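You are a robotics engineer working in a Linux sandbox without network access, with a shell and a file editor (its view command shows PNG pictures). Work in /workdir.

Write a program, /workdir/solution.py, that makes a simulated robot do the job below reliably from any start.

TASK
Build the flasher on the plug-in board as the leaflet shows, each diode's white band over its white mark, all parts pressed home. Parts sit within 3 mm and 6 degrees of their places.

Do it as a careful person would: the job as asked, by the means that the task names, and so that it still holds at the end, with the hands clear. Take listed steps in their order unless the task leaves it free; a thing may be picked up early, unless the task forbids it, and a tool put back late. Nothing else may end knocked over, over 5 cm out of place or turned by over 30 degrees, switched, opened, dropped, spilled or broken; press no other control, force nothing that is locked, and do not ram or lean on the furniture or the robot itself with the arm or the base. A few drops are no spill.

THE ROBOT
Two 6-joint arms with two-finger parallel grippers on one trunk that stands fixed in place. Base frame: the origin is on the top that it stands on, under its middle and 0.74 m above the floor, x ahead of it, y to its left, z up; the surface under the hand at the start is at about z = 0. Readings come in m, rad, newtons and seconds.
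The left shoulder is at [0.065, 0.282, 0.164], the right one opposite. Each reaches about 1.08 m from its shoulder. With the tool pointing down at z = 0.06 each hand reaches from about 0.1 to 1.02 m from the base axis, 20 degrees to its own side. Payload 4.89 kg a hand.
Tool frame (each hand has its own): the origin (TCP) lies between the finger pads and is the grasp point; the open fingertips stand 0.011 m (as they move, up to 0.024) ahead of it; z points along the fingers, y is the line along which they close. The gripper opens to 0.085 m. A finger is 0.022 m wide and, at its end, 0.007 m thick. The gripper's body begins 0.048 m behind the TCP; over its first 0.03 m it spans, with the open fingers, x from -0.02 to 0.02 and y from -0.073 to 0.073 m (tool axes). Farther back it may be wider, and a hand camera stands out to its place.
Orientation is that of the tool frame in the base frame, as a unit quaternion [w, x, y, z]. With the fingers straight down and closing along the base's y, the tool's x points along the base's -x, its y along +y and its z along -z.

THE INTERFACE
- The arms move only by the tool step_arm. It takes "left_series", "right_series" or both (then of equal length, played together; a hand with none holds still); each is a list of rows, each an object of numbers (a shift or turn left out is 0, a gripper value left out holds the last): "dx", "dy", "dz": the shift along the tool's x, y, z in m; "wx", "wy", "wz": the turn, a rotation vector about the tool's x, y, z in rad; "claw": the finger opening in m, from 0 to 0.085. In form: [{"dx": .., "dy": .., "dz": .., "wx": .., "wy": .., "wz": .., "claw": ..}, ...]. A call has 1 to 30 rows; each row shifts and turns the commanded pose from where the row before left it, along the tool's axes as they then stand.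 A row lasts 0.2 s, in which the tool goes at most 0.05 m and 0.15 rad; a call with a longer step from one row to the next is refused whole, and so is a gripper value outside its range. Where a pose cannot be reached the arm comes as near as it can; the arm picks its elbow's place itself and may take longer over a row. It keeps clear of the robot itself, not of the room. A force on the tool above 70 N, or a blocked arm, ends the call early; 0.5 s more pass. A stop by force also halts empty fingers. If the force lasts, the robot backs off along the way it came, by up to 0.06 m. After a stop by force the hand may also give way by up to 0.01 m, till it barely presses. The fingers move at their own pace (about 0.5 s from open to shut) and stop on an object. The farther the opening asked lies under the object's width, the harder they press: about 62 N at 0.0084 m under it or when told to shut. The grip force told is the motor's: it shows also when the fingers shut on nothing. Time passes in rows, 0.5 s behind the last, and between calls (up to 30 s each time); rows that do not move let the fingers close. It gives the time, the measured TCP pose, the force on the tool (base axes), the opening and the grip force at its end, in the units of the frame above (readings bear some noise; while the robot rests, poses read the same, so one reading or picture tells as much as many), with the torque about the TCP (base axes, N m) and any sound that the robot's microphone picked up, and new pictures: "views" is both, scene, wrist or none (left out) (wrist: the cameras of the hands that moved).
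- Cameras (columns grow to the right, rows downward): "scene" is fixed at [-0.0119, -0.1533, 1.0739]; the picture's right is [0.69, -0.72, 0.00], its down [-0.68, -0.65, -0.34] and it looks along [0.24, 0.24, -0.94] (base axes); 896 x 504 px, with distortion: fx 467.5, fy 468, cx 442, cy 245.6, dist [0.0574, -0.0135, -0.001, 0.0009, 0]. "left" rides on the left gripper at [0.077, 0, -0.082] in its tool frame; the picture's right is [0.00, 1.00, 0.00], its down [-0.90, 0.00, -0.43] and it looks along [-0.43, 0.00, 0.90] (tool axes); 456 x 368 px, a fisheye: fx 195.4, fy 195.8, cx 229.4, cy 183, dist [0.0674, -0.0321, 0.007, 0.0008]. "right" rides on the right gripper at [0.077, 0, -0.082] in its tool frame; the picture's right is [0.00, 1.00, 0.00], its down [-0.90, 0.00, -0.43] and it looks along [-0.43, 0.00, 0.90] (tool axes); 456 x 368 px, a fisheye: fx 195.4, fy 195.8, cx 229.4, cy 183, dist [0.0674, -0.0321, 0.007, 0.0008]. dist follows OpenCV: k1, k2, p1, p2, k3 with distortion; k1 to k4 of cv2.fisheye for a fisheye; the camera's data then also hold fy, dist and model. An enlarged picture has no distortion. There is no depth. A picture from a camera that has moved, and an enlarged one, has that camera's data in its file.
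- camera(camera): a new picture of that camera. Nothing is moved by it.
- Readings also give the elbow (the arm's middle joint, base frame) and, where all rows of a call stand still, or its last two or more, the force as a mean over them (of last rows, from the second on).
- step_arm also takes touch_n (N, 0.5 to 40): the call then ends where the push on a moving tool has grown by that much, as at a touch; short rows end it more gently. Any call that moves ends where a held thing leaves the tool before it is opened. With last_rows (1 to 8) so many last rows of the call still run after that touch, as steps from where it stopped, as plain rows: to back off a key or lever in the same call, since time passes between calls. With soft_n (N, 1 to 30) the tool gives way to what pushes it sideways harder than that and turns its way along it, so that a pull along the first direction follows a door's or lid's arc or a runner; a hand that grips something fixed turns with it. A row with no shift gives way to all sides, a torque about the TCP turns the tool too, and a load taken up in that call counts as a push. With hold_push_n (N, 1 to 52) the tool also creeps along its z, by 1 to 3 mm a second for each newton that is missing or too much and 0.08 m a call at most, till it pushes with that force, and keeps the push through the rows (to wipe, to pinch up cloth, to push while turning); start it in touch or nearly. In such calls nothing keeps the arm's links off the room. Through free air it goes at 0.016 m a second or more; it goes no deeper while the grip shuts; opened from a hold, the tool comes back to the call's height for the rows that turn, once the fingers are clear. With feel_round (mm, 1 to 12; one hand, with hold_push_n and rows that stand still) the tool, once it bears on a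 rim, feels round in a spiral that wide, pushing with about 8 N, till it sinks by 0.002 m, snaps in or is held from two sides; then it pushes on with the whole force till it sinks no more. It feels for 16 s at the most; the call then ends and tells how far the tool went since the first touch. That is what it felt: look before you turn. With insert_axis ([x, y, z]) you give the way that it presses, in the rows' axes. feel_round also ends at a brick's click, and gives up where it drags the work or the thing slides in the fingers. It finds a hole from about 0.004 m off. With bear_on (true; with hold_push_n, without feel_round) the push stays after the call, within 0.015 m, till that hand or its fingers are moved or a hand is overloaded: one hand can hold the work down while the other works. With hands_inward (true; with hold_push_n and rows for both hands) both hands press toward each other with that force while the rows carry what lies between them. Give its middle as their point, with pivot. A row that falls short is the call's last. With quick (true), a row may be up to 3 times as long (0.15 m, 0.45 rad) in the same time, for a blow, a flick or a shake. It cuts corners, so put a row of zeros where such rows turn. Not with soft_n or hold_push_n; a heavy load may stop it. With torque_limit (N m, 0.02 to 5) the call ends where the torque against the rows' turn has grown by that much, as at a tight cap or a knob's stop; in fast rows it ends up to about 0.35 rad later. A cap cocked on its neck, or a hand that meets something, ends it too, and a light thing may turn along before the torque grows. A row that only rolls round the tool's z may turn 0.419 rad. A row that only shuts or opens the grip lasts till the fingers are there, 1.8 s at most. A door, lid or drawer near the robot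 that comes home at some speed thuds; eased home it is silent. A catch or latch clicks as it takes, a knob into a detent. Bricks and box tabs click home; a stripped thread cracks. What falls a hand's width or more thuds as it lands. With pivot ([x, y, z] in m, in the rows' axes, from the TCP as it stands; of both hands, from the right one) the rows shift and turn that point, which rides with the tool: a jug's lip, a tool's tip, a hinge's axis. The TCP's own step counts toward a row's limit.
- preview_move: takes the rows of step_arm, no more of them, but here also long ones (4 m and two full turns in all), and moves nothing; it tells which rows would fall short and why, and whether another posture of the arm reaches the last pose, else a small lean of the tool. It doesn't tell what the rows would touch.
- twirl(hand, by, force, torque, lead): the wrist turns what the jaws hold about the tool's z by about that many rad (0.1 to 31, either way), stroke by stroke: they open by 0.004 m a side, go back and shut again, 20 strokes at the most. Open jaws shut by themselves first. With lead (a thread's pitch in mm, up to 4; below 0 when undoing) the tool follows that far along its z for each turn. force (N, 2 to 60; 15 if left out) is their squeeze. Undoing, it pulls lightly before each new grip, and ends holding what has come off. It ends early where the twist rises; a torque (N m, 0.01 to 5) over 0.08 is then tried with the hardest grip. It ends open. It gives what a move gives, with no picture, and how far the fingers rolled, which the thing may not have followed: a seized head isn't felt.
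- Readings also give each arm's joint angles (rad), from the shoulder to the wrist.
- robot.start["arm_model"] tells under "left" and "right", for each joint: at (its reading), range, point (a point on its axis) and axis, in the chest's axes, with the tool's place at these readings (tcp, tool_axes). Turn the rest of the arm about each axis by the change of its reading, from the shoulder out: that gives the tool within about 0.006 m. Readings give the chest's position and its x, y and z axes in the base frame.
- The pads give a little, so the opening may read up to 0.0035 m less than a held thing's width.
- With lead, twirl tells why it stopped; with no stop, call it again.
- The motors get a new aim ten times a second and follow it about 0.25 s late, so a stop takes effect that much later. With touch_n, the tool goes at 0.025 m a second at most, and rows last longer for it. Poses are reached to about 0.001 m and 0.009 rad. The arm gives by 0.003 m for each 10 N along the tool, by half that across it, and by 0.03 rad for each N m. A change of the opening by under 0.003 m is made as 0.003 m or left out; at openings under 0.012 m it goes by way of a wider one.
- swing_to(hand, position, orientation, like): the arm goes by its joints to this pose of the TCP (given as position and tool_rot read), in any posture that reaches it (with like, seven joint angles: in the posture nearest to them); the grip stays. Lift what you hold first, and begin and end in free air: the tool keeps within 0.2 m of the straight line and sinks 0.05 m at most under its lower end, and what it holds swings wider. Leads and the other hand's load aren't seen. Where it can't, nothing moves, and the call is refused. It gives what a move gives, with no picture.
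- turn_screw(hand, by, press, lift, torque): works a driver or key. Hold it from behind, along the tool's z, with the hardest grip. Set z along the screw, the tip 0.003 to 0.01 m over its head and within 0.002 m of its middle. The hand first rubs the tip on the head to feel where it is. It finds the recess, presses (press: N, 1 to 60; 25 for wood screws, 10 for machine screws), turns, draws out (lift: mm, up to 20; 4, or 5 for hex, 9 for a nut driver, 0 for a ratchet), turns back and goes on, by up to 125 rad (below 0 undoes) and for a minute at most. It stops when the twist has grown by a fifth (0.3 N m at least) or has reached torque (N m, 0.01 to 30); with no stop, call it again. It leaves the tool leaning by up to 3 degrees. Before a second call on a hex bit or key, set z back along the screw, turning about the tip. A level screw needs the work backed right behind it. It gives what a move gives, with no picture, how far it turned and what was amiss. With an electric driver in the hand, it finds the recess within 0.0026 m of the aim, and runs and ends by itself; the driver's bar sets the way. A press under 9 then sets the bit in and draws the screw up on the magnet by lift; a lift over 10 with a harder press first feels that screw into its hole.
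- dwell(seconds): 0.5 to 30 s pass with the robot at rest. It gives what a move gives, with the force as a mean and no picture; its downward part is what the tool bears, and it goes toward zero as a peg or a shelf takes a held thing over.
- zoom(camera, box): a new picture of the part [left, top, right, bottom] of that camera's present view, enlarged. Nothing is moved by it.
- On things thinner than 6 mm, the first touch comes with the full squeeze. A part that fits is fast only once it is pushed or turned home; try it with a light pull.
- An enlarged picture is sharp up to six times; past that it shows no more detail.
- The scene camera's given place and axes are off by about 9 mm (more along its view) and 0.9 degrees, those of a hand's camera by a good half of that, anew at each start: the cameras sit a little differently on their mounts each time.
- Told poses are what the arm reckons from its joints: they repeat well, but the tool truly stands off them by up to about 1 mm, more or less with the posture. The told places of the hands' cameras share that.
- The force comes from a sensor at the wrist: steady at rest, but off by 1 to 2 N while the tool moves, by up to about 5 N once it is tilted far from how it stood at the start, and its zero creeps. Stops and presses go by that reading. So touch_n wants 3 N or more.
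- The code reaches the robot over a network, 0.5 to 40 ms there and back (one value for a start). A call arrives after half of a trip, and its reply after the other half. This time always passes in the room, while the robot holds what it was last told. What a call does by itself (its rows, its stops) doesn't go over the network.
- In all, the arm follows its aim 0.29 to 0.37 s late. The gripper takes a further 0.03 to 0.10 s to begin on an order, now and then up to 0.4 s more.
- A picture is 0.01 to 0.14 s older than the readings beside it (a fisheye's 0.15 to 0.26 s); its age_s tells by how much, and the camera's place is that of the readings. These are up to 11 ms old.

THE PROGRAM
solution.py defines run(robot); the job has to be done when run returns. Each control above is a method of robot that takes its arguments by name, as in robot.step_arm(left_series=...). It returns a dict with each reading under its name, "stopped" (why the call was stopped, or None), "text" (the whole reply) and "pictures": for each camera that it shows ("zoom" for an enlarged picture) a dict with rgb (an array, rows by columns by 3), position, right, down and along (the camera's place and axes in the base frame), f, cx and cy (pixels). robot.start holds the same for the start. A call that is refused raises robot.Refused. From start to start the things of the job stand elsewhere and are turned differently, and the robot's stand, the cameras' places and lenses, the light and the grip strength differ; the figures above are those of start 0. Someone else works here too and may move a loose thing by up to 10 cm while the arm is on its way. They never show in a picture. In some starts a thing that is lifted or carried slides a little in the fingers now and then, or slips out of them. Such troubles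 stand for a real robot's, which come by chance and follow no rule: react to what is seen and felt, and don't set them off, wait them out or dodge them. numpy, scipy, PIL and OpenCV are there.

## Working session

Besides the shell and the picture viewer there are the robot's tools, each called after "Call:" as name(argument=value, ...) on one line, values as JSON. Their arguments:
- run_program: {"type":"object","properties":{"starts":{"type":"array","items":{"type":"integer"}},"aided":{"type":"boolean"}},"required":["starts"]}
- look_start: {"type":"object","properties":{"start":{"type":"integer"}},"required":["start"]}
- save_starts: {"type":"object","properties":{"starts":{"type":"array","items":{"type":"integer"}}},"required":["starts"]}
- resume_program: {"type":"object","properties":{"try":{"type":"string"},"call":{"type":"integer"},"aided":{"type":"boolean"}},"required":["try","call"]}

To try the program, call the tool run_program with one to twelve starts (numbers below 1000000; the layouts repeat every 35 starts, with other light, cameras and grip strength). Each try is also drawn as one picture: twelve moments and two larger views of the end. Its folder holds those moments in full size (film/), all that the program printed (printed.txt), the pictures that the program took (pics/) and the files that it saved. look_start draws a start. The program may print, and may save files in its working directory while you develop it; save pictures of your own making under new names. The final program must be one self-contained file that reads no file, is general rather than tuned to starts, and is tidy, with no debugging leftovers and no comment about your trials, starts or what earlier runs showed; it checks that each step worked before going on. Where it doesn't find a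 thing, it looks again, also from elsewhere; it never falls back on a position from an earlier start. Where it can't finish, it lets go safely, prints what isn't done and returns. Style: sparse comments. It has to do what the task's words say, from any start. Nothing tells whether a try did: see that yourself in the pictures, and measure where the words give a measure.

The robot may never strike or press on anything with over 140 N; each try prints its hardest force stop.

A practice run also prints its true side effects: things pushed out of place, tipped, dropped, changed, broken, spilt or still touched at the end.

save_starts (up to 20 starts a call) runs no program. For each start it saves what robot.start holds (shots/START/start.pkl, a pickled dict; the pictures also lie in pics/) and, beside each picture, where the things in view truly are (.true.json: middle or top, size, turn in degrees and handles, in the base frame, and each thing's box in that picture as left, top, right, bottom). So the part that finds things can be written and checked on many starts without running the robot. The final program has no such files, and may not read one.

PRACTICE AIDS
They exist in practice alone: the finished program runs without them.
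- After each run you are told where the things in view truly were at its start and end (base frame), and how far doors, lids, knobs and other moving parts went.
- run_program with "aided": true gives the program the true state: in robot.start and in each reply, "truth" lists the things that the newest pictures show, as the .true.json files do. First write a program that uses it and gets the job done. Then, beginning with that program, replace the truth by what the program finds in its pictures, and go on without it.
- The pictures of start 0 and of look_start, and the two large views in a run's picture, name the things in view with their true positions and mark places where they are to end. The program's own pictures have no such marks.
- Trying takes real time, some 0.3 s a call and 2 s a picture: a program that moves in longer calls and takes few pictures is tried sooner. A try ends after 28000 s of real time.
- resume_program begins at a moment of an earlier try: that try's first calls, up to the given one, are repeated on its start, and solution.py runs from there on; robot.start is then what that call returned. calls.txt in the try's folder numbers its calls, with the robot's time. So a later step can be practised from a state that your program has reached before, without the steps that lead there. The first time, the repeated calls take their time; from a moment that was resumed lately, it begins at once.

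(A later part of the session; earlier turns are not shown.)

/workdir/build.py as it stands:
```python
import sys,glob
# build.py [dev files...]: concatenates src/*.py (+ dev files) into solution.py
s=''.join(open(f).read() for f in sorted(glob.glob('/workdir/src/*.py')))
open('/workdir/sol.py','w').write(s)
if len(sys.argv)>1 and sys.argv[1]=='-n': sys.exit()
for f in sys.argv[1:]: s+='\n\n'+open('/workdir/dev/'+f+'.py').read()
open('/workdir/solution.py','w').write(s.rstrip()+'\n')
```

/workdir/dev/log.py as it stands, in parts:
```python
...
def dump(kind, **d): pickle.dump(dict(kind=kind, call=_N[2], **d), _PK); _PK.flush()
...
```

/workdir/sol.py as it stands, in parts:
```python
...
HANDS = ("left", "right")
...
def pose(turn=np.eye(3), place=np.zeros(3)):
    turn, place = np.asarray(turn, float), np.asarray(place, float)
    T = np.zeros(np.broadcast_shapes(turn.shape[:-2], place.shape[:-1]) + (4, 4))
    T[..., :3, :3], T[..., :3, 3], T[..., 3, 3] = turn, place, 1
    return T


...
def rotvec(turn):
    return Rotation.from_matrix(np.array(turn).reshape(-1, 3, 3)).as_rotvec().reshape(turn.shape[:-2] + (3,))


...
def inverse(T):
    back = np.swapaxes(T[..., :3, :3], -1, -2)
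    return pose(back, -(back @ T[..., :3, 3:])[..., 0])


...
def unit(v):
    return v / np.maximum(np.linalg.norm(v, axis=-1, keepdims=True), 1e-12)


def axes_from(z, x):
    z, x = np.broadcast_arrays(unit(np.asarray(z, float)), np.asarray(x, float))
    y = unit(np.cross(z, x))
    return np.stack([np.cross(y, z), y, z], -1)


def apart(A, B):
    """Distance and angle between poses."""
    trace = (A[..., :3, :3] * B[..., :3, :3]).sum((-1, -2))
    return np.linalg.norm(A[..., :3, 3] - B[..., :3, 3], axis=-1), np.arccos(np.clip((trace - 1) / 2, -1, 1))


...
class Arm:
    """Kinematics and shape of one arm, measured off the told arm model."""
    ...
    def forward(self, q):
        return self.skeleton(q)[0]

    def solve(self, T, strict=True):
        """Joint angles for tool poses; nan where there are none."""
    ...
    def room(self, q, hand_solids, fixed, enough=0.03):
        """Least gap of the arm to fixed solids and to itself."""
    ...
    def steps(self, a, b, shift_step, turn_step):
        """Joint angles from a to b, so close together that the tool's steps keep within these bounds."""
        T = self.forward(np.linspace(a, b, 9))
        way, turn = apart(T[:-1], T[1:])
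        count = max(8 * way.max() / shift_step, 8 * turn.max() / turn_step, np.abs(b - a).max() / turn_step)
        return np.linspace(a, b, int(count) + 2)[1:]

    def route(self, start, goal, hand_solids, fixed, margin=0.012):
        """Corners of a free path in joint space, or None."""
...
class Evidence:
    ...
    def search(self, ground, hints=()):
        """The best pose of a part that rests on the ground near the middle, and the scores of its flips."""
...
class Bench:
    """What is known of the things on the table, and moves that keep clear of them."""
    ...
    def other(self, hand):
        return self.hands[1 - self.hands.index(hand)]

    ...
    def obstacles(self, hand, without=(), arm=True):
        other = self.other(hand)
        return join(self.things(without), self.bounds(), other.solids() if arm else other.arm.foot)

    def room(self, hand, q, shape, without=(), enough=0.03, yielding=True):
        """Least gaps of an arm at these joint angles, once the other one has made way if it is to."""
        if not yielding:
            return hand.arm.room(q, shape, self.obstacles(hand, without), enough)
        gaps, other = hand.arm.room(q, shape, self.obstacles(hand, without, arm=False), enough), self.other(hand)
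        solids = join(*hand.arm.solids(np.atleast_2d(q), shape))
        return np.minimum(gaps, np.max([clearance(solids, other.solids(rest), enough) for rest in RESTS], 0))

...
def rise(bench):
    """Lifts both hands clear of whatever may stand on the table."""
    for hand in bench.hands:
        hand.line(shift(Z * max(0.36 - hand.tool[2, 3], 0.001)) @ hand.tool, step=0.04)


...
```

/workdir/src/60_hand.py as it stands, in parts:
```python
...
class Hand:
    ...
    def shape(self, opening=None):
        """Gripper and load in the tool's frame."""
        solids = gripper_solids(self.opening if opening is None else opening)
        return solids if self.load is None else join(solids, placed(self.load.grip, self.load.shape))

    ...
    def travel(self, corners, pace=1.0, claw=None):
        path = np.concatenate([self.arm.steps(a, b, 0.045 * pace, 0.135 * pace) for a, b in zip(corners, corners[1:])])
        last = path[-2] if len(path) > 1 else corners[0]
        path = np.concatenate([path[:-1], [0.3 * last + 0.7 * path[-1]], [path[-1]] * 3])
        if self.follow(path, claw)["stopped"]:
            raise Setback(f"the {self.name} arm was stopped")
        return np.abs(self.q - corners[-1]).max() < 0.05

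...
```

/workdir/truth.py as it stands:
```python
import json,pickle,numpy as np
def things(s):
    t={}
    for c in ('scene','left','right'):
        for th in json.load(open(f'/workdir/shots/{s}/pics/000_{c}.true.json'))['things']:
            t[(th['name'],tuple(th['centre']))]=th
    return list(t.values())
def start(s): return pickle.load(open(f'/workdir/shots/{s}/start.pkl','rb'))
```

```bash
cd /workdir; cat src/85_work.py src/90_run.py; cat dev/log.py; cat dv.py lg.py
```

```text
# ---------------------------------------------------------------- handling parts

def open_and_leave(hand, way):
    hand.claw(min(hand.width + 0.012, 0.085))
    part = hand.release()
    hand.line(way, rest=2)
    return part


def pick_up(bench, pick):
    hand, part = pick.hand, pick.part
    hand.tried.append(part.pose @ pick.hold)
    bench.go(hand, hand.arm.solve(part.pose @ pick.hold @ BACK), claw=pick.opening)
    view, before = bench.look(hand, part.middle, 0.045), part.pose
    if view is None or not confirm(bench, part, [view]):
        bench.parts.remove(part)
        refresh(bench, part.middle)
        raise Setback(f"the {NAMES[part.colour]} is not where it was")
    if apart(before, part.pose)[1] > 1:
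        raise Setback(f"the {NAMES[part.colour]} lies the other way round")
    tool = part.pose @ pick.hold
    hand.line(tool @ shift(-0.045 * Z))
    if not hand.creep(tool):
        hand.line(tool @ BACK)
        refresh(bench, part.middle, 0.08)
        raise Setback("the fingers met something")
    hand.claw(0)
    if hand.width < 0.01:
        hand.claw(pick.opening)
        hand.line(tool @ BACK)
        bench.parts.remove(part)
        refresh(bench, part.middle)
        raise Setback("the fingers shut on nothing")
    hand.load, part.grip, part.moves = part, inverse(hand.tool) @ part.pose, 0
    hand.line(HOVER @ tool, step=0.015, rest=2)
    part.square = pick.width is not None and abs(hand.width - pick.width) < 2.5 * MM
    if part.square:
        part.grip = squared(part.grip)


def meeting(bench, giver, hold, width, above):
    """Joint angles at which one hand can take the part from the other: (cost, the giver's, the taker's), or None."""
    taker, part, count = bench.other(giver), giver.load, 4000
    own = inverse(part.grip)
    frame = axes_from(own[:3, 2] - hold[:3, 2], own[:3, 2] + hold[:3, 2] + 0.01 * hold[:3, 0])
    across = unit(taker.arm.side * Y + RNG.normal(size=(count, 3)) * [0.8, 0.3, 0.2])
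    roll = RNG.normal(size=count) * RNG.choice([0.2, 0.6, 2], count)
    offset = RNG.uniform([-0.1, -0.2, 0.07], [0.1, 0.2, 0.24], (count, 3))
    places = pose(axes_from(across, -Z) @ about(Z, roll) @ frame.T, bench.board[:3, 3] + offset)
    gives, takes = places @ own, places @ hold
    give, take = reach_all(giver, gives, gives @ BACK), reach_all(taker, takes, takes @ BACK)
    cost = (0.3 * np.abs(give[0] - giver.q).max(1) + 0.3 * np.abs(take[0] - above).max(1) + 4 * offset[:, 2]
            + 2 * np.hypot(*offset[:, :2].T) + 0.5 * (1 + gives[:, 2, 2]) ** 2 + 0.5 * (1 + takes[:, 2, 2]) ** 2)
    order = np.argsort(cost)[:min(np.isfinite(cost).sum(), 400)]
    shapes = giver.shape(giver.width + 0.012), gripper_solids(width + 0.012)
    for first in range(0, len(order), 40):
        batch = order[first:first + 40]
        room = [hand.arm.room(q[batch], shape, bench.obstacles(hand, arm=False))
                for hand, both, shape in zip((giver, taker), (give, take), shapes) for q in both]
        for k in batch[np.min(room, 0) > 0.02]:
            gaps = [clearance(join(*hand.arm.solids(q, shape[:0])), join(*bench.other(hand).arm.solids(rival, other)))
                    for hand, both, shape, rival, other in ((giver, give, shapes[0], take[0, k], shapes[1]),
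                                                            (taker, take, shapes[1], give[0, k], shapes[0]))
                    for q in both[:, k]]
            if min(gaps) > 0.02:
                return cost[k], give[0, k], take[1, k]
    return None


def hand_over(bench, giver, slots):
    """Passes the part to the other hand, which takes it from its top. Returns whether there was a way to."""
    taker, part, options = bench.other(giver), giver.load, []

    def passes(hold, width):
        return can_pass(inverse(part.grip)[None], np.array([giver.width]), hold, width)[0]

    for hold, width, extra in zip(*top_holds(part.colour), (0, 0, 1, 1)):
        places = seats(bench, taker, part, slots, hold, width) if passes(hold, width) else []
        plan = places and meeting(bench, giver, hold, width, places[0][2])
        if plan:
            options.append((plan[0] + extra, hold, width, *plan[1:]))
    if not options:
        return False
    _, hold, width, give, take = min(options, key=lambda option: option[0])
    bench.go(giver, give, pace=0.8)
    bench.go(taker, take, claw=width + 0.012)
    planned = giver.tool @ part.grip
    seen = measure_grip(bench, giver)
    if seen is None or apart(seen, planned)[1] > 0.5 or not passes(hold, width):
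        return True
    taker.line(seen @ hold @ shift(-0.03 * Z))
    if taker.creep(seen @ hold):
        taker.claw(0)
    if abs(taker.width - width) > 2.5 * MM:
        taker.claw(width + 0.012)
        taker.line(seen @ hold @ BACK)
        giver.check_load()
        raise Setback("the handover failed")
    giver.claw(min(giver.width + 0.012, 0.085))
    giver.load, taker.load = None, part
    part.grip = squared(inverse(taker.tool) @ seen)
    giver.line(giver.tool @ BACK, rest=2)
    taker.check_load()
    measure_grip(bench, taker)
    return True


def socket_offset(bench, hand, slot):
    """How far the sockets at a slot seem to lie from where they are thought to be."""
    middle = carry(bench.board, slot_sockets(slot)).mean(0)
    view, places = bench.look(hand, middle, 0.06), carry(bench.board, SOCKETS)
    if view is None:
        return np.zeros(3)
    places = places[np.linalg.norm(places - middle, axis=1) < 0.08]
    load = placed(hand.tool @ hand.load.grip, hand.load.shape)
    rims = places[:, None] + grid([-4 * MM, 4 * MM], [-4 * MM, 4 * MM], [MM])
    places = places[view.open_to(rims, join(load, bench.things())).all(1)]
    found, pixels = find_sockets(view, places, 3.5 * MM)
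    return np.median(view.on_level(pixels, middle[2]) - places[found], 0) if len(found) else np.zeros(3)


def press(hand, seat):
    """Pushes ever harder toward a pose until something snaps in. Returns whether it did."""
    for depth in (0.007, 0.013, 0.018, 0.021):
        reply = hand.line(shift(-depth * Z) @ seat, step=0.004)
        if "snap" in reply["text"] or reply["stopped"]:
            break
    hand.line(hand.tool, step=0.01)
    return "snap" in reply["text"]


def press_home(bench, part):
    """Presses a plugged part down with shut fingers. Returns whether it then sits at its full depth."""
    turns = about(Z, np.arange(4) * np.pi / 2) @ about(Y, np.pi)
    tools = bench.board @ slot_pose(part.slot) @ pose(turns, (half_size(part.colour)[2] + fingertip(0)) * Z)
    options = []
    for hand in bench.hands:
        for tool, low, high in zip(tools, *reach_all(hand, tools, HOVER @ tools)):
            if np.isfinite(low[0]) and bench.room(hand, [low, high], gripper_solids(0), [part]).min() > 4 * MM:
                options.append((np.abs(high - hand.q).max(), hand, tool, high))
    if not options:
        raise Setback("the part is out of reach")
    _, hand, tool, above = min(options, key=lambda option: option[0])
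    bench.go(hand, above, claw=0)
    hand.line(shift(0.02 * Z) @ tool)
    hand.line(shift(-0.003 * Z) @ tool, step=0.004, touch_n=5)
    home = abs(hand.tool[2, 3] - tool[2, 3]) < 0.0135 and (press(hand, tool) or abs(hand.tool[2, 3] - tool[2, 3]) < 2 * MM)
    hand.line(HOVER @ tool)
    return home


def plug_in(bench, hand, slots):
    """Plugs the held part into one of these slots. Returns whether the hand's hold allows that."""
    part = hand.load

    def nearest_seat():
        hold = inverse(part.grip)
        places = seats(bench, hand, part, slots, hold, hand.width) if from_top(hold, hand.width, slack=2) else []
        return min(places, key=lambda place: np.abs(place[2] - hand.q).max(), default=None)

    def outside():
        return hand.tool[2, 3] - tool[2, 3] > 0.0128

    place = nearest_seat()
    if place is None:
        return False
    bench.go(hand, place[2], pace=0.8)
    if part.moves < 5 and not (inspect(bench, hand) and part.lead > SURE):
        raise Setback("the part is hard to see in the fingers")
    place = nearest_seat()
    if place is None:
        return False
    slot, home, above = place
    if np.abs(above - hand.q).max() > 0.05:
        bench.go(hand, above, pace=0.8)
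    tool = shift(socket_offset(bench, hand, slot)) @ home @ inverse(part.grip)
    hand.line(shift(0.026 * Z) @ tool, step=0.015)
    hand.line(shift(0.02 * Z) @ tool)
    reply = hand.line(shift(0.005 * Z) @ tool, step=0.004, touch_n=7)
    if outside():
        hand.line(shift(-0.005 * Z) @ hand.tool)
    if outside():
        reply = hand.feel()
    if outside():
        hand.line(HOVER @ tool, step=0.015)
        part.odds = 0 * part.odds
        raise Setback("the pins missed their sockets")
    seat = shift((tool[2, 3] - hand.tool[2, 3]) * Z) @ hand.tool
    snapped = "snap" in reply["text"] or press(hand, seat)
    open_and_leave(hand, HOVER @ seat)
    part.slot, part.pose = slot, home
    if not snapped and not press_home(bench, part):
        bench.parts.remove(part)
        refresh(bench, part.middle, 0.07)
    return True


def lay_down(bench, hand, slots):
    """Lays the part on a free place of the board or a holder, if possible so that it is easy to go on from there."""
    part, own = hand.load, inverse(hand.load.grip)
    spots = [carry(T, grid([-0.075, -0.025, 0.025, 0.075], [0], [HOLDER_SIZE[2] / 2])) for T in bench.holders]
    if any(slot[0] == part.colour for slot in slots):
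        spots.append(carry(bench.board, grid([0.005], [0], [0])))
    ups = [(-own[:3, 2], 3)] + [(up, cost) for up, cost in ((Y, 0), (-Y, 0), (X, 1), (-X, 1), (-Z, 1))
                                if part.square and -up @ own[:3, 2] > STEEP - 0.05]
    shape, options = join(part.shape, placed(own, finger_solids(hand.width))), []
    for up, cost in ups:
        turn = axes_from(up, own[:3, 1] + 0.1 * own[:3, 0]).T
        lowest = 0.1 - clearance(placed(pose(turn, 0.1 * Z), shape), TABLE, 1)
        yaws = about(Z, heading(bench.board) + np.arange(12) * np.pi / 6)
        places = pose((yaws @ turn)[:, None], np.concatenate(spots) + lowest * Z).reshape(-1, 4, 4)
        q = reach_all(hand, places @ own, HOVER @ places @ own)
        for k in np.nonzero(np.isfinite(q[0, :, 0]))[0]:
            options.append((cost + 0.1 * np.abs(q[1, k] - hand.q).max() + RNG.random() / 2, places[k], q[:, k], cost < 3))
    loose, chosen = join(TRUNK, *(other.solids() for other in bench.parts if other is not part)), []
    for cost, place, q, steady in sorted(options, key=lambda option: option[0]):
        shape = hand.shape(hand.width + 0.012)
        if clearance(placed(place @ own, shape), loose) > 0.008 and bench.room(hand, q, shape).min() > -MM:
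            onward = best_pick(bench, Part(part.colour, place), slots) if steady else None
            chosen.append((cost / 3 + (onward.cost if onward else 6), place, q[1], steady))
            if len(chosen) == 20 or chosen[-1][0] < 2.2:
                break
    if not chosen:
        raise Setback("there is no place to lay the part down")
    _, place, above, steady = min(chosen, key=lambda option: option[0])
    bench.go(hand, above, pace=0.8)
    hand.line(shift(0.03 * Z) @ place @ own)
    hand.line(shift(0.001 * Z) @ place @ own, touch_n=4)
    open_and_leave(hand, HOVER @ place @ own)
    part.pose = place
    if not steady:
        refresh(bench, part.middle, 0.07)


# ---------------------------------------------------------------- the job

def open_slots(bench, step):
    return [slot for slot in step if all(part.slot != slot for part in bench.parts)]


def fetch(bench, slots):
    """Picks up a part for one of these slots, or else one that is in the way of it."""
    def cheapest(parts):
        picks = filter(None, (plan_pick(bench, part, slots) for part in parts))
        return min(picks, key=lambda pick: pick.cost, default=None)

    loose = [part for part in bench.parts if part.slot is None]
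    wanted = [part for part in loose if any(slot[0] == part.colour for slot in slots)]
    pick = cheapest(wanted) or cheapest(part for part in loose if part not in wanted and any(
        np.linalg.norm(part.middle - other.middle) < 0.075 for other in wanted))
    if pick is not None:
        pick_up(bench, pick)
    elif wanted:
        refresh(bench, wanted[0].middle, 0.08)
    else:
        take_stock(bench)


def carry_on(bench, hand, slots):
    """Takes the next step with the part that a hand holds."""
    part = hand.load
    part.moves += 1
    wanted = part.square and part.moves < 7 and any(slot[0] == part.colour for slot in slots)
    if not (wanted and (plug_in(bench, hand, slots) or hand_over(bench, hand, slots))):
        lay_down(bench, hand, slots)


def complete(bench, step):
    lost = None
    for _ in range(25 * len(step)):
        slots = open_slots(bench, step)
        if not slots:
            return True
        hand = next((hand for hand in bench.hands if hand.load), None)
        try:
            if lost is not None:
                middle, lost = lost.middle, None
                refresh(bench, middle, 0.16)
            elif hand is None:
                fetch(bench, slots)
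            else:
                carry_on(bench, hand, slots)
        except Slip as slip:
            lost = slip.args[0]
            bench.parts.remove(lost)
        except Setback as setback:
            reason = setback
    return False


def run(robot):
    bench = Bench(robot)
    rise(bench)
    find_board(bench)
    take_stock(bench)
    all(complete(bench, step) for step in STEPS)
    for hand in bench.hands:
        bench.make_way(hand, balls(bench.board[:3, 3], bench.board[:3, 3] + 0.5 * Z, 0.2, 3))
import pickle, time, sys, traceback, os
_LOG = open("log.txt", "w", buffering=1); _PK = open("log.pkl", "wb"); _N = [0, 0.0, 0]; _B = []; _E = []; LIMIT = 1500
np.set_printoptions(precision=4, suppress=True, linewidth=200)
def log(*a): print(f"[{_N[2]} {_N[1]:.0f}s]", *a, file=_LOG)
def dump(kind, **d): pickle.dump(dict(kind=kind, call=_N[2], **d), _PK); _PK.flush()
def dump_view(v):
    d = {k: x for k, x in v.__dict__.items() if k in ("camera", "f", "centre", "robot", "told", "joints", "n")}
    d["png"] = cv2.imencode(".png", v.rgb)[1]; d["hand"] = v.hand.name
    return d
def mm(v): return np.round(np.asarray(v) * 1e3, 1).tolist()
def dpose(A, B):
    D = inverse(A) @ B
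    return f"d{mm(D[:3, 3])} r{np.round(np.degrees(rotvec(D[:3, :3])), 1).tolist()}"
def state():
    b = _B[0]
    return dict(board=b.board, holders=b.holders, leaflet=b.leaflet,
                parts=[{**p.__dict__, "views": [v.n for v in p.views]} for p in b.parts],
                hands=[dict(mount=h.mount, offsets=h.offsets, grey=h.grey, opening=h.opening, aim=h.aim, told=h.told, joints=h.joints, width=h.width,
                            tried=h.tried, load=b.parts.index(h.load) if h.load in b.parts else None) for h in b.hands])
_look = Bench.look
def _logged_look(self, hand, middle, radius):
    v = _look(self, hand, middle, radius)
    if v is not None:
        _N[0] += 1; v.n = _N[0]
        dump("view", view=dump_view(v), by=sys._getframe(1).f_code.co_name, middle=middle.copy(), radius=radius)
    return v
Bench.look = _logged_look
_route = Arm.route
def _logged_route(self, *a, **k):
    t = time.process_time(); r = _route(self, *a, **k)
    if r is None or time.process_time() - t > 2:
        log("route", self.side, "failed" if r is None else len(r), round(time.process_time() - t, 1)); dump("route", side=self.side, args=a, kw=k)
    return r
Arm.route = _logged_route
_CALLS = open("follow.txt", "w", buffering=1)
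_follow = Hand.follow
def _logged_follow(self, path, claw=None, **o):
    goal = self.arm.forward(np.asarray(path)[-1] - self.offsets)
    try: return _follow(self, path, claw, **o)
    finally:
        f = sys._getframe(2)
        print(_N[2], f"{_N[1]:.1f}", self.name[0], f.f_code.co_name, len(path), o or "", mm(self.told[:3, 3]), "miss", mm(self.told[:3, 3] - goal[:3, 3]), round(float(np.degrees(apart(goal, self.told)[1])), 2),
              "F", self.force.round(1).tolist(), "w", mm(self.width), file=_CALLS)
Hand.follow = _logged_follow
def wrap(name, before=None, after=None, keep=False):
    f = globals()[name]
    def g(*a, **k):
        if keep: dump("state", at=name, state=state(), view=_N[0])
        t = time.process_time(); memo = before(*a, **k) if before else None
        try: r = f(*a, **k)
        except (Setback, Slip) as e:
            if keep: _E.append(str(e)[:34] if isinstance(e, Setback) else "slip")
            if keep: log(name, "raised", type(e).__name__, e if isinstance(e, Setback) else mm(e.args[0].middle))
            raise
        if after: after(memo, r, *a, **k)
        if time.process_time() - t > 8: log(name, "cpu", round(time.process_time() - t))
        return r
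    globals()[name] = g
def _pick(bench, k):
    w = k.part.pose @ k.hold
    log("PICK", k.part.colour, k.hand.name, "rough" if k.width is None else "xyz"[np.abs(k.hold[:3, 1]).argmax()], f"cost {k.cost:.1f} tilt {np.degrees(np.arccos(min(-w[2, 2], 1))):.0f} open {k.opening * 1e3:.0f}", mm(k.part.middle), "up", k.part.pose[2, :3].round(2), f"lead {k.part.lead:.0f}")
wrap("pick_up", _pick)
wrap("fetch", keep=True); wrap("carry_on", keep=True)
def _confirm(old, r, bench, part, views):
    if not r or len(views) == 1: log("  confirm", part.colour, r, "views", [v.n for v in views], dpose(old, part.pose), f"lead {part.lead:.0f}", "" if r else mm(part.middle))
    dump("fit", colour=part.colour, pose=part.pose, views=[v.n for v in views], ok=r, by="confirm")
wrap("confirm", lambda b, p, v: p.pose, _confirm)
def _grip(old, r, bench, hand):
    p = hand.load; helper = True
    log("  grip", hand.name[0], "view", _N[0], f"q {p.quality:.2f} lead {p.lead:.0f}", "NONE" if r is None else dpose(old, p.grip), "at", mm(p.grip[:3, 3]), "other " + dpose(hand.tool @ p.grip, r).split(" r")[0] if helper and r is not None else "")
    dump("fit", colour=p.colour, pose=hand.tool @ p.grip, views=[_N[0] - 1, _N[0]] if helper else [_N[0]], ok=r is not None, by="grip")
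wrap("measure_grip", lambda b, h: h.load.grip, _grip)
def _seated(m, r, hand, seat):
    if hand.load:
        T = inverse(_B[0].board) @ hand.tool @ hand.load.grip
        log("  pressed", r, "off", mm(hand.tool[:3, 3] - seat[:3, 3]), "on board", mm(T[:3, 3]), "F", hand.force.round(1))
wrap("press", None, _seated)
wrap("press_home", lambda b, p: log("PRESS"), lambda m, r, *a: log("  ", r))
wrap("socket_offset", None, lambda m, r, *a: log("  PLUG", a[1].name, a[2], "sockets", mm(r), "view", _N[0]))
wrap("hand_over", lambda b, g, s: log("HANDOVER from", g.name), lambda m, r, *a: r or log("  no way"))
wrap("lay_down", lambda b, h, s: log("LAY", h.name))
wrap("inspect", lambda b, h: log("INSPECT"))
wrap("refresh", lambda b, m, r=0.14: log("REFRESH", mm(m), r), lambda m, r, b, *a: log("  parts", len(b.parts)))
wrap("take_stock", lambda b: log("STOCK"), lambda m, r, b: log("  parts", len(b.parts), [(p.colour[:3], round(p.quality, 2), round(p.lead)) for p in b.parts]))
class Proxy:
    def __init__(self, robot): self._r = robot; self.start = robot.start; self.Refused = robot.Refused
    def __getattr__(self, name):
        f = getattr(self._r, name)
        def call(**k):
            if _N[1] > LIMIT: raise TimeoutError("dev limit")
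            r = f(**k); _N[2] += 1; _N[1] = r.get("time_s", _N[1])
            if (r.get("stopped") and (k.get("touch_n") == 6 or "as much as was asked" not in r["stopped"])) or ("heard" in r["text"] and "heard: snap\n" not in r["text"] + "\n") or "feel_round" in k:
                log("   ", name, {a: (len(b) if isinstance(b, list) else b) for a, b in k.items()}, str(r.get("stopped"))[:150], [l for l in r["text"].split("\n") if "heard" in l])
            return r
        return call
_Bench = Bench.__init__
def _init(self, robot):
    _Bench(self, Proxy(robot)); _B.append(self)
Bench.__init__ = _init
_run = run
def run(robot):
    t = time.time(); dump("start", start=robot.start)
    try: _run(robot)
    except BaseException:
        log(traceback.format_exc()); print(traceback.format_exc()[-600:])
    dump("state", at="end", state=state(), view=_N[0])
    print("seated", sum(p.slot is not None for p in _B[0].parts), "cpu", round(time.process_time()), "wall", round(time.time() - t), "robot", round(_N[1]), {e: _E.count(e) for e in _E})
"""dev helpers"""
import pickle,glob,numpy as np,cv2
import sol
from sol import *
def mkview(d):
    v=View.__new__(View); v.__dict__.update({k:x for k,x in d.items() if k!='png'})
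    v.rgb=cv2.imdecode(d['png'],1); v.size=np.array(v.rgb.shape[1::-1]); return v
def load_survey(path):
    S=pickle.load(open(path,'rb')); S['views']=[mkview(d) for d in S['views']]; return S
def montage(ims,out,cols,size,labels=None):
    res=[]
    for i,im in enumerate(ims):
        k=size/max(im.shape[:2]); im=cv2.resize(np.ascontiguousarray(im),None,fx=k,fy=k,interpolation=cv2.INTER_AREA if k<1 else cv2.INTER_CUBIC)
        if im.ndim==2: im=np.dstack([im]*3)
        if labels: cv2.putText(im,str(labels[i]),(3,12),0,0.42,(255,0,255),1)
        res.append(im)
    H=max(i.shape[0] for i in res); W=max(i.shape[1] for i in res); rows=(len(res)+cols-1)//cols
    M=np.zeros((rows*H,cols*W,3),np.uint8)
    for i,im in enumerate(res): M[i//cols*H:i//cols*H+im.shape[0],i%cols*W:i%cols*W+im.shape[1]]=im
    cv2.imwrite(out,M[...,::-1])
def load_log(path):
    f=open(path+'/log.pkl','rb'); L=[]
    while True:
        try: e=pickle.load(f)
        except Exception: break
        if e['kind']=='view': e['view']=mkview(e['view'])
        L.append(e)
    return L
from truth import things,start
CN={v:k for k,v in NAMES.items()}
def true_parts(s):
    return [(CN[n],t) for t in things(s) for n in CN if t['name'].endswith(n)]
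SURV=(4,23,0,6,18,22,24,13,9,31)

class FH:
    def __init__(s,name,grey): s.name=name; s.grey=grey
def with_grey(S):
    bp=carry(S['board'],grid(np.arange(-.1,.1,.01),np.arange(-.13,.13,.01),[0])); H={}
    for h in HANDS:
        c=np.concatenate([np.log(v.sample(v.rgb,bp[None])[0].astype(np.float32)+8)[v.shows(bp,3)&(first_hit(v.eye,bp-v.eye,join(v.robot,TRUNK))>1)] for v in S['views'] if v.hand==h]); H[h]=FH(h,np.median(c,0))
    for v in S['views']: v.hand=H[v.hand]
    return S
def draw_part(v,colour,T,im=None,col=(255,0,255),crop=None):
    im=v.rgb.copy() if im is None else im; h=half_size(colour); C=grid(*np.c_[-h,h]); P=v.project(carry(T,C))[0]
    k=1
    if crop:
        c=v.project(T[:3,3])[0]; r=0.04*v.f/v.project(T[:3,3])[1]; k=crop/(2*r)
        im=cv2.warpAffine(im,np.array([[k,0,crop/2-k*c[0]],[0,k,crop/2-k*c[1]]]),(crop,crop),flags=cv2.INTER_CUBIC); f=lambda p:(p-c)*k+crop/2
    else: f=lambda p:p
    ln=lambda a,b,cl:cv2.line(im,tuple(np.round(f(a)*16).astype(int)),tuple(np.round(f(b)*16).astype(int)),cl,1,cv2.LINE_AA,4)
    e=carry(inverse(T),v.eye[None])[0]
    for i in range(8):
        for j in range(i):
            d=C[i]!=C[j]
            if d.sum()==1 and (np.sign(C[i])*e>h)[~d].any(): ln(P[i],P[j],(0,255,255) if colour in DIODES and C[i,0]<0 and C[j,0]<0 else col)
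    for x,y in pin_places(colour):
        a,b=v.project(carry(T,np.array([[x,y,-h[2]],[x,y,-h[2]-PIN_LENGTH]])))[0]; ln(a,b,(255,0,0))
    return im
def bbox_centre(T): return T[:3,3]-T[:3,2]*0.008

def load_run(run):
    L=load_log('/workdir/runs/'+run); V={e['view'].n:e['view'] for e in L if e['kind']=='view'}
    S=[e for e in L if e['kind']=='state']; H={n:FH(n,h['grey']) for n,h in zip(HANDS,S[-1]['state']['hands'])} if S else {n:FH(n,np.log(190)) for n in HANDS}
    for v in V.values(): v.hand=H[v.hand]
    return L,V

class _R: pass
def restore(L,V,entry):
    r=_R(); r.start=next(e for e in L if e['kind']=='start')['start']; b=Bench(r); S=entry['state']
    b.board,b.holders,b.leaflet=S['board'],S['holders'],S['leaflet']
    for d in S['parts']:
        p=Part(d['colour'],d['pose']); p.__dict__.update(d); p.views=[V[n] for n in d['views'] if n in V]; b.parts.append(p)
    for h,d in zip(b.hands,S['hands']):
        h.__dict__.update(d); h.load=None if d['load'] is None else b.parts[d['load']]
    return b
def state_at(run,call):
    L,V=load_run(run); return restore(L,V,[e for e in L if e['kind']=='state' and e['call']<=call][-1]),L,V
# lg.py run [from_call to_call] : compact log; without range only unusual lines
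import sys,re
L=open(f'/workdir/runs/{sys.argv[1]}/log.txt').read().split('\n')
for l in L:
    m=re.match(r'\[(\d+) (\d+)s\] *(.*)',l)
    if not m: continue
    c,t=int(m[1]),m[3]
    if len(sys.argv)>2:
        if int(sys.argv[2])<=c<=int(sys.argv[3]): print(c,t[:170])
        continue
    if t.startswith('grip'):
        d=re.search(r'd\[(.*?)\] r\[(.*?)\]',t)
        if d and max(map(abs,eval(d[1])))<2.2 and max(map(abs,eval(d[2])))<3.5 and float(t.split(' q ')[1][:4])>.22: continue
    elif t.startswith('PICK'):
        if float(t.split('cost ')[1][:3])<3: continue
    elif t.startswith('confirm') and 'True' in t:
        d=re.search(r'd\[(.*?)\] r\[(.*?)\]',t)
        if max(map(abs,eval(d[1])))<1.5 and max(map(abs,eval(d[2])))<3.5: continue
    elif re.match('HANDOVER|INSPECT|PLUG|pressed True|STOCK|.*cpu|parts 13',t): continue
    print(c,t[:150])
```

```bash
cd /workdir; ls runs/ | tail -12; ls runs/017_start4; python3 lg.py 017_start4 | head -60; sed -n 1,5p runs/017_start4/calls.txt; grep -n "meet" -r runs/017_start4/*.txt | head
```

```text
014_start6
014_start9
015_start22
015_start6
016_start22
016_start6
017_start18
017_start23
017_start24
017_start4
018_start4
019_start4
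calls.txt
film
film.png
follow.txt
log.pkl
log.txt
pics
printed.txt
solution.py
135 route 1.0 failed 1.8
137 route 1.0 failed 1.2
138 route 1.0 failed 1.3
138 route 1.0 failed 0.9
139 carry_on raised Setback the right arm found no way
139 route 1.0 failed 1.7
140 route 1.0 failed 1.4
141 route 1.0 failed 1.2
141 route 1.0 failed 0.9
142 carry_on raised Setback the right arm found no way
142 route 1.0 failed 1.6
143 route 1.0 failed 1.4
144 route 1.0 failed 0.9
144 route 1.0 failed 0.8
145 carry_on raised Setback the right arm found no way
145 route 1.0 failed 1.2
146 route 1.0 failed 1.2
147 route 1.0 failed 1.1
147 route 1.0 failed 1.1
148 carry_on raised Setback the right arm found no way
148 route 1.0 failed 1.3
149 route 1.0 failed 1.3
150 route 1.0 failed 1.3
150 route 1.0 failed 1.0
151 carry_on raised Setback the right arm found no way
151 LAY right
156 REFRESH [305.1, 89.2, 48.5] 0.07
181 pressed False off [0.1, -0.0, 9.2] on board [-96.1, -47.8, 21.7] F [-0.8 -0.2  2.7]
183 PRESS
189 True
209 route 1.0 failed 2.0
209 route 1.0 failed 1.6
209 route 1.0 failed 1.5
209 route 1.0 failed 1.3
209 route 1.0 failed 2.2
209 route 1.0 failed 2.4
209 route 1.0 failed 2.2
209 route 1.0 failed 1.6
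209 route 1.0 failed 1.6
219 Traceback (most recent call last):
1 1.0 s step_arm
2 2.5 s step_arm
3 7.7 s step_arm
4 13.0 s step_arm
5 13.0 s zoom
```

```bash
cd /workdir; cat dev/exp.py; ls runs | tail -4; cat runs/018*/printed.txt | head -60
```

```text
def run(robot):
    print(robot.start["text"][:700])
    print(robot.start["left_joint angles"], robot.start["right_joint angles"])
    r = robot.preview_move(left_series=[{"dz": 0.004}] * 8)
    print(r.keys()); print(r["text"][:900])
    r = robot.step_arm(left_series=[{"dz": 0.004}] * 3)
    print(r["text"][:600])
017_start24
017_start4
018_start4
019_start4
time_s: 215.9
left_position: [0.234, 0.2911, 0.0624]
left_tool_rot: [0.0, 0.707, 0.707, 0.005]
left_force: [1.2, -0.2, -4.2]
left_wrist_torque: [-0.01, 0.08, 0.02]
left_gripper_width: 0.018
left_gripper_force: 56.5
left_joint angles: [-0.017, -0.71, 0.0, 2.765, 2.061, 1.578, -1.588]
left_elbow: [-0.2171, 0.4078, 0.4862]
right_position: [0.3849, 0.1233, 0.1235]
right_tool_rot: [-0.566, 0.669, 0.373, -0.305]
right_force: [0.2, 2.8, 2.2]
right_wrist_torque: [-0.26, -0.24, 0.42]
right_gripper_width: 0.0296
right_gripper_force: 0.0
right_joint angles: [0.468, 0.763, 0.0, 1.377, 0.899, 0.562, 1.838]
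right_elbow: [0.3191, -0.282, 0.4709]
left joints allow a turn about the tool's z of: [1.396, -1.04
[-0.017, -0.71, 0.0, 2.765, 2.061, 1.578, -1.588] [0.468, 0.763, 0.0, 1.377, 0.899, 0.562, 1.838]
dict_keys(['stopped', 'text', 'left hand would fall short', 'pictures'])
left hand would fall short: row 2, 3, 4, 5, 6, 7, 8 (row 2: the arm would meet the robot's body; short by 0.004 m and 0.0 rad; no clear posture reaches the last pose from here; it does with the tool turned by [0.0, 0.262, 0.0] rad about the base axes)
time_s: 216.9
left_position: [0.2341, 0.2911, 0.062]
left_tool_rot: [-0.001, 0.707, 0.707, 0.005]
left_force: [-1.0, -0.1, 4.7]
left_wrist_torque: [-0.01, 0.25, 0.02]
left_gripper_width: 0.018
left_gripper_force: 56.6
left_joint angles: [-0.017, -0.705, 0.0, 2.765, 2.063, 1.58, -1.588]
left_elbow: [-0.215, 0.4079, 0.4879]
left hand out of reach, approached as far as the arm can: row 2 (row 2: the arm would meet the robot's body; short by 0.004 m and 0.0 rad)
right_position: [0.3848, 0.1233, 0.1235]
right_tool_rot: [-0.566, 0.669, 0.373, -0.305]
right_force: [0.1, 2.6, 2.4]
right_wrist_torque: 
```

```bash
cd /workdir; cat runs/019*/printed.txt | head -60 | cut -c1-330; sed -n 205,222p runs/017_start4/calls.txt | tr '\n' ';'; tail -22 runs/017_start4/follow.txt | cut -c1-200; grep -A14 Traceback runs/017_start4/log.txt | tail -8
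```

```text
time_s: 292.7
left_position: [0.2764, 0.7279, 0.2669]
left_tool_rot: [0.273, 0.87, -0.373, 0.168]
left_force: [0.7, 0.5, -5.0]
left_wrist_torque: [-0.5, 0.06, -0.12]
left_gripper_width: 0.0504
left_gripper_force: 0.1
left_joint angles: [-1.44, 0.021, 0.0, 1.73, 1.115, 1.403, 0.836]
left_elbow: [0.0679, 0.4278, 0.5892]
left hand out of reach, approached as far as the arm can: row 11 (row 11: the arm would meet the other arm; short by 0.021 m and 0.035 rad)
right_position: [0.3299, 0.339, 0.1719]
right_tool_rot: [-0.001, -0.707, 0.707, -0.001]
right_force: [0.5, -0.4, -0.1]
right_wrist_torque: [0.04, 0.08, -0.02]
right_gripper_width: 0.018
right_gripper_force: 56.8
right_joint angles: [1.063, 
[-1.44, 0.021, 0.0, 1.73, 1.115, 1.403, 0.836] [1.063, 0.803, 0.0, 0.883, 1.682, 1.573, -0.508]
dict_keys(['stopped', 'text', 'left hand would fall short', 'pictures'])
left hand would fall short: row 2, 3, 4, 5, 6, 7, 8 (row 2: the arm would meet the other arm; short by 0.004 m and 0.0 rad; another posture of the arm reaches the last pose)
time_s: 293.7
left_position: [0.2763, 0.7266, 0.2652]
left_tool_rot: [0.274, 0.87, -0.373, 0.169]
left_force: [0.9, 0.4, -4.4]
left_wrist_torque: [-0.43, 0.11, -0.14]
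left_gripper_width: 0.0504
left_gripper_force: 0.0
left_joint angles: [-1.44, 0.019, 0.0, 1.738, 1.122, 1.401, 0.836]
left_elbow: [0.068, 0.4269, 0.5889]
left hand out of reach, approached as far as the arm can: row 2 (row 2: the arm would meet the other arm; short by 0.004 m and 0.0 rad)
right_position: [0.3297, 0.3393, 0.1719]
right_tool_rot: [-0.001, -0.707, 0.707, -0.001]
right_force: [0.4, -0.4, -0.2]
right_wrist_torque: [0.
205 258.8 s zoom;206 258.8 s zoom;207 265.6 s step_arm;208 266.4 s step_arm;209 271.4 s step_arm;210 289.6 s step_arm;211 292.7 s step_arm;212 293.5 s step_arm;213 294.4 s step_arm;214 295.2 s step_arm;215 296.0 s step_arm;216 296.9 s step_arm;217 297.7 s step_arm;218 298.5 s step_arm;219 299.3 s step_arm;189 231.5 l press_home 4  [234.0, 291.0, 130.8] miss [-0.4, -0.5, -0.4] 0.31 F [0.2, -0.4, -0.6] w 0.0
190 234.6 l go 11  [100.8, 106.4, 85.6] miss [-0.2, 0.2, -0.1] 0.38 F [0.8, -0.3, -0.3] w 52.0
192 235.8 l pick_up 2  [101.0, 106.0, 70.8] miss [-0.1, -0.6, 0.1] 0.38 F [0.2, -0.4, -0.2] w 52.0
193 238.4 l creep 4 {'touch_n': 6} [101.5, 106.8, 25.9] miss [0.3, 0.3, 0.2] 0.23 F [0.1, 0.0, -0.1] w 52.0
195 241.9 l pick_up 6  [101.2, 107.2, 85.5] miss [0.1, 0.6, -0.2] 0.15 F [0.5, 0.3, -0.9] w 38.0
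196 246.4 l go 19  [329.4, 329.0, 104.7] miss [0.4, -0.3, -0.4] 0.14 F [1.3, -0.2, -5.6] w 38.0
197 251.6 r go 23  [360.8, 262.0, 134.0] miss [-0.0, -0.3, -0.8] 0.16 F [-0.2, 1.8, 1.7] w 29.6
200 253.1 r hand_over 3  [349.2, 285.3, 118.1] miss [-0.1, -0.3, -0.4] 0.51 F [-0.6, 2.4, 2.0] w 29.6
201 255.1 r creep 3 {'touch_n': 6} [336.3, 306.0, 101.1] miss [-0.2, -0.3, 0.1] 0.39 F [-0.5, 2.1, 2.0] w 29.6
204 258.8 l hand_over 5  [333.9, 365.9, 150.4] miss [1.1, -0.4, -0.6] 0.11 F [0.8, 0.1, -5.7] w 50.4
208 266.4 l make_way 31  [-125.4, 773.1, 420.3] miss [1.9, 0.2, -0.1] 0.29 F [0.4, -0.3, -1.1] w 50.4
209 271.4 r go 22  [283.7, 339.6, 112.2] miss [0.1, -0.3, -0.4] 0.15 F [0.4, -0.1, 0.3] w 18.0
210 289.6 r go 5  [329.7, 339.3, 172.1] miss [-0.3, 0.3, -0.1] 0.25 F [0.8, -0.7, 0.0] w 18.0
211 292.7 l go 22  [276.2, 727.9, 267.2] miss [-129.5, 299.6, 65.1] 46.0 F [0.7, 0.5, -5.0] w 50.4
212 293.5 l go 11  [276.2, 727.9, 267.2] miss [-129.5, 299.6, 65.1] 46.03 F [0.6, 0.5, -4.8] w 50.4
213 294.4 l go 11  [276.2, 727.9, 267.2] miss [-129.5, 299.6, 65.1] 46.03 F [0.7, 0.5, -4.6] w 50.4
214 295.2 l go 11  [276.2, 727.9, 267.2] miss [-64.8, 278.5, 135.9] 46.55 F [0.8, 0.8, -5.0] w 50.4
215 296.0 l go 11  [276.2, 727.9, 267.2] miss [-64.8, 278.5, 135.9] 46.55 F [0.6, 0.6, -4.8] w 50.4
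216 296.9 l go 11  [276.2, 727.9, 267.2] miss [-64.8, 278.5, 135.9] 46.55 F [0.8, 0.7, -5.1] w 50.4
217 297.7 l go 12  [276.2, 727.9, 267.2] miss [-89.4, 286.2, 147.8] 61.28 F [1.0, 0.4, -5.0] w 50.4
218 298.5 l go 12  [276.2, 727.9, 267.2] miss [-89.4, 286.2, 147.8] 61.28 F [0.8, 0.6, -4.7] w 50.4
219 299.3 l go 12  [276.2, 727.9, 267.2] miss [-89.4, 286.2, 147.8] 61.28 F [0.9, 0.9, -4.8] w 50.4
  File "solution.py", line 1917, in <genexpr>
    all(complete(bench, step) for step in STEPS)
        ~~~~~~~~^^^^^^^^^^^^^
  File "solution.py", line 1903, in complete
    carry_on(bench, hand, slots)
    ~~~~~~~~^^^^^^^^^^^^^^^^^^^^
  File "solution.py", line 1971, in g
    try: r = f(*a, **k)
```

```bash
cd /workdir; cat > dev/exp.py <<'EOF'
import pickle, re, time
def run(robot):
    global RNG
    RNG = np.random.default_rng(int(abs(robot.start["left_position"][0]) * 1e4))
    b = Bench(robot); rise(b); out = []; t0 = time.time()
    def sample(hand):
        while True:
            z = unit(RNG.normal(size=3) * [.5, .5, .2] - Z)
            T = pose(axes_from(z, RNG.normal(size=3)), RNG.uniform([0.05, -.5, .12], [.36, .5, .35]))
            q = hand.arm.solve(T)
            if np.isfinite(q[0]) and b.room(hand, q, hand.shape(), yielding=False)[0] > 0.025: return q
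    for n in range(60):
        if time.time() - t0 > 480: break
        hand = b.hands[n % 2]; q = sample(hand)
        c = hand.arm.route(hand.q, q, hand.shape(), b.obstacles(hand))
        if c is None: continue
        try: hand.travel(c)
        except Setback: pass
        for h in b.hands:
            for k in range(12):
                z = unit(RNG.normal(size=3) * [.5, .5, .2] - Z)
                T = pose(axes_from(z, RNG.normal(size=3)), RNG.uniform([-0.05, -.5, .02], [.4, .5, .3]))
                q = h.arm.solve(T)
                if not np.isfinite(q[0]): continue
                path = h.arm.steps(h.q, q, 0.025, 0.1)[:30]
                aims = h.arm.forward(path)
                moves = inverse(np.concatenate([h.aim[None], aims[:-1]])) @ aims
                rows = [dict(zip(("dx", "dy", "dz", "wx", "wy", "wz"), map(float, row))) for row in np.c_[moves[:, :3, 3], rotvec(moves[:, :3, :3])]]
                try: r = robot.preview_move(**{h.name + "_series": rows})
                except robot.Refused as e: continue
                out.append(dict(hand=h.name, path=np.r_[h.q[None], path], other=b.other(h).q, text=r["text"]))
    pickle.dump((robot.start, out), open("guard.pkl", "wb"))
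    print(len(out), sum("meet" in o["text"] for o in out))
EOF
python3 build.py exp
```

```text
(no output)
```

Call:
run_program(starts=[0,4])

```text
start 0: the program ran to its end; ended at 326 s after 1142 calls; force stops 0; side effects: none; picture: runs/020_start0/film.png
truly, at the start (base frame, m): white link plug middle [0.186, 0.359, 0.009], turned 96.0 degrees; beige resistor middle [0.395, 0.113, 0.009], turned 117.0 degrees; red diode middle [0.089, 0.205, 0.009], turned 109.0 degrees; orange capacitor middle [0.074, 0.15, 0.009], turned -90.0 degrees; blue resistor middle [0.267, 0.396, 0.009], turned 157.0 degrees; white link plug middle [0.398, -0.055, 0.009], turned -107.0 degrees; black transistor middle [0.392, 0.025, 0.015], turned 68.0 degrees; orange capacitor middle [0.403, -0.281, 0.009], turned 124.0 degrees; blue resistor middle [0.089, -0.149, 0.009], turned 23.0 degrees; green diode middle [0.072, 0.085, 0.009], turned 175.0 degrees; white link plug middle [0.001, -0.217, 0.009], turned 46.0 degrees; beige resistor middle [0.313, -0.171, 0.021], turned 135.0 degrees; black transistor middle [0.349, -0.381, 0.015], turned -38.0 degrees; flasher leaflet middle [0.544, -0.017, 0.133], turned -87.0 degrees; parts holder middle [0.23, 0.24, 0.01], turned -90.0 degrees; parts holder middle [0.23, -0.26, 0.01], turned -90.0 degrees
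truly, at the end (base frame, m): white link plug middle [0.186, 0.359, 0.009], turned 96.0 degrees; beige resistor middle [0.395, 0.113, 0.009], turned 117.0 degrees; red diode middle [0.089, 0.205, 0.009], turned 109.0 degrees; orange capacitor middle [0.074, 0.15, 0.009], turned -90.0 degrees; blue resistor middle [0.267, 0.396, 0.009], turned 157.0 degrees; white link plug middle [0.398, -0.055, 0.009], turned -107.0 degrees; black transistor middle [0.392, 0.025, 0.015], turned 68.0 degrees; orange capacitor middle [0.403, -0.281, 0.009], turned 124.0 degrees; blue resistor middle [0.089, -0.149, 0.009], turned 23.0 degrees; green diode middle [0.072, 0.085, 0.009], turned 175.0 degrees; white link plug middle [0.001, -0.217, 0.009], turned 46.0 degrees; beige resistor middle [0.313, -0.171, 0.021], turned 135.0 degrees; black transistor middle [0.349, -0.381, 0.015], turned -38.0 degrees; parts holder middle [0.23, 0.24, 0.01], turned -90.0 degrees; parts holder middle [0.23, -0.26, 0.01], turned -90.0 degrees; flasher leaflet middle [0.544, -0.017, 0.133], turned -87.0 degrees
1065 443

start 4: the program ran to its end; ended at 381 s after 1178 calls; force stops 0; side effects: none; picture: runs/020_start4/film.png
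truly, at the start (base frame, m): white link plug middle [0.384, 0.714, 0.009], turned 84.0 degrees; beige resistor middle [0.144, 0.53, 0.009], turned 131.0 degrees; red diode middle [0.179, 0.344, 0.009], turned -112.0 degrees; orange capacitor middle [0.498, 0.492, 0.009], turned 134.0 degrees; blue resistor middle [0.416, 0.506, 0.009], turned -87.0 degrees; white link plug middle [0.1, 0.612, 0.009], turned -77.0 degrees; black transistor middle [0.275, 0.767, 0.015], turned 53.0 degrees; orange capacitor middle [0.494, 0.257, 0.009], turned 108.0 degrees; blue resistor middle [0.283, 0.172, 0.009], turned 119.0 degrees; green diode middle [0.236, -0.068, 0.009], turned -52.0 degrees; white link plug middle [0.101, 0.115, 0.009], turned -5.0 degrees; beige resistor middle [0.128, -0.019, 0.009], turned -113.0 degrees; black transistor middle [0.463, 0.185, 0.015], turned -171.0 degrees; parts holder middle [0.33, 0.09, 0.01], turned -90.0 degrees; flasher leaflet middle [0.658, 0.307, 0.133], turned -88.0 degrees; parts case middle [0.135, 1.065, 0.009], turned -94.0 degrees
truly, at the end (base frame, m): white link plug middle [0.384, 0.714, 0.009], turned 84.0 degrees; beige resistor middle [0.144, 0.53, 0.009], turned 131.0 degrees; red diode middle [0.179, 0.344, 0.009], turned -112.0 degrees; orange capacitor middle [0.498, 0.492, 0.009], turned 134.0 degrees; blue resistor middle [0.416, 0.506, 0.009], turned -87.0 degrees; white link plug middle [0.1, 0.612, 0.009], turned -77.0 degrees; black transistor middle [0.275, 0.767, 0.015], turned 53.0 degrees; orange capacitor middle [0.494, 0.257, 0.009], turned 108.0 degrees; blue resistor middle [0.283, 0.172, 0.009], turned 119.0 degrees; green diode middle [0.236, -0.068, 0.009], turned -52.0 degrees; white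 link plug middle [0.101, 0.115, 0.009], turned -5.0 degrees; beige resistor middle [0.128, -0.019, 0.009], turned -113.0 degrees; black transistor middle [0.463, 0.185, 0.015], turned -171.0 degrees; iron yoke middle [0.245, -0.36, 0.01], turned -93.0 degrees; parts holder middle [0.33, 0.09, 0.01], turned -90.0 degrees; thumb nut middle [0.305, -0.28, 0.007], turned -90.0 degrees
1098 411
```

```bash
cd /workdir; python3 build.py log; cat > t8.py <<'EOF'
import pickle,re,sys,collections
from dv import *
np.set_printoptions(precision=2,suppress=True,linewidth=200)
rows=[];free=[]
for s in (0,4):
    st,out=pickle.load(open(f'runs/020_start{s}/guard.pkl','rb'))
    A={h:Arm(st,h) for h in HANDS}
    for o in out:
        m=re.search(r'\(row (\d+): (.*?); short by ([\d.]+) m and ([\d.]+)',o['text'])
        P=o['path']
        if m:
            k=int(m[1]); 
            d=apart(A[o['hand']].forward(P[k-1]),A[o['hand']].forward(P[k]))
            f=1-min(max(float(m[3])/max(d[0],1e-6),0),1) if d[0]/.025>d[1]/.1 else 1-min(float(m[4])/d[1],1)
            rows.append((m[2],o['hand'],P[k-1],P[k],f,o['other'],k))
            free+=[(o['hand'],q,o['other']) for q in P[1:k]]
        else: free+=[(o['hand'],q,o['other']) for q in P[1:]]
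print(collections.Counter(r[0] for r in rows),len(free))
pickle.dump((st,rows,free),open('v/guard.pkl','wb'))
print(np.histogram([r[4] for r in rows],5)[0], np.histogram([r[6] for r in rows],[1,2,3,5,10,31])[0])
print(out[0]['text'][:300])
EOF
python3 t8.py
```

```text
Counter({'the arm would meet the other arm': 661, "the arm would meet the robot's body": 193}) 44584
[338 152 148 130  86] [ 25  13  44 174 598]
every row is in reach
```

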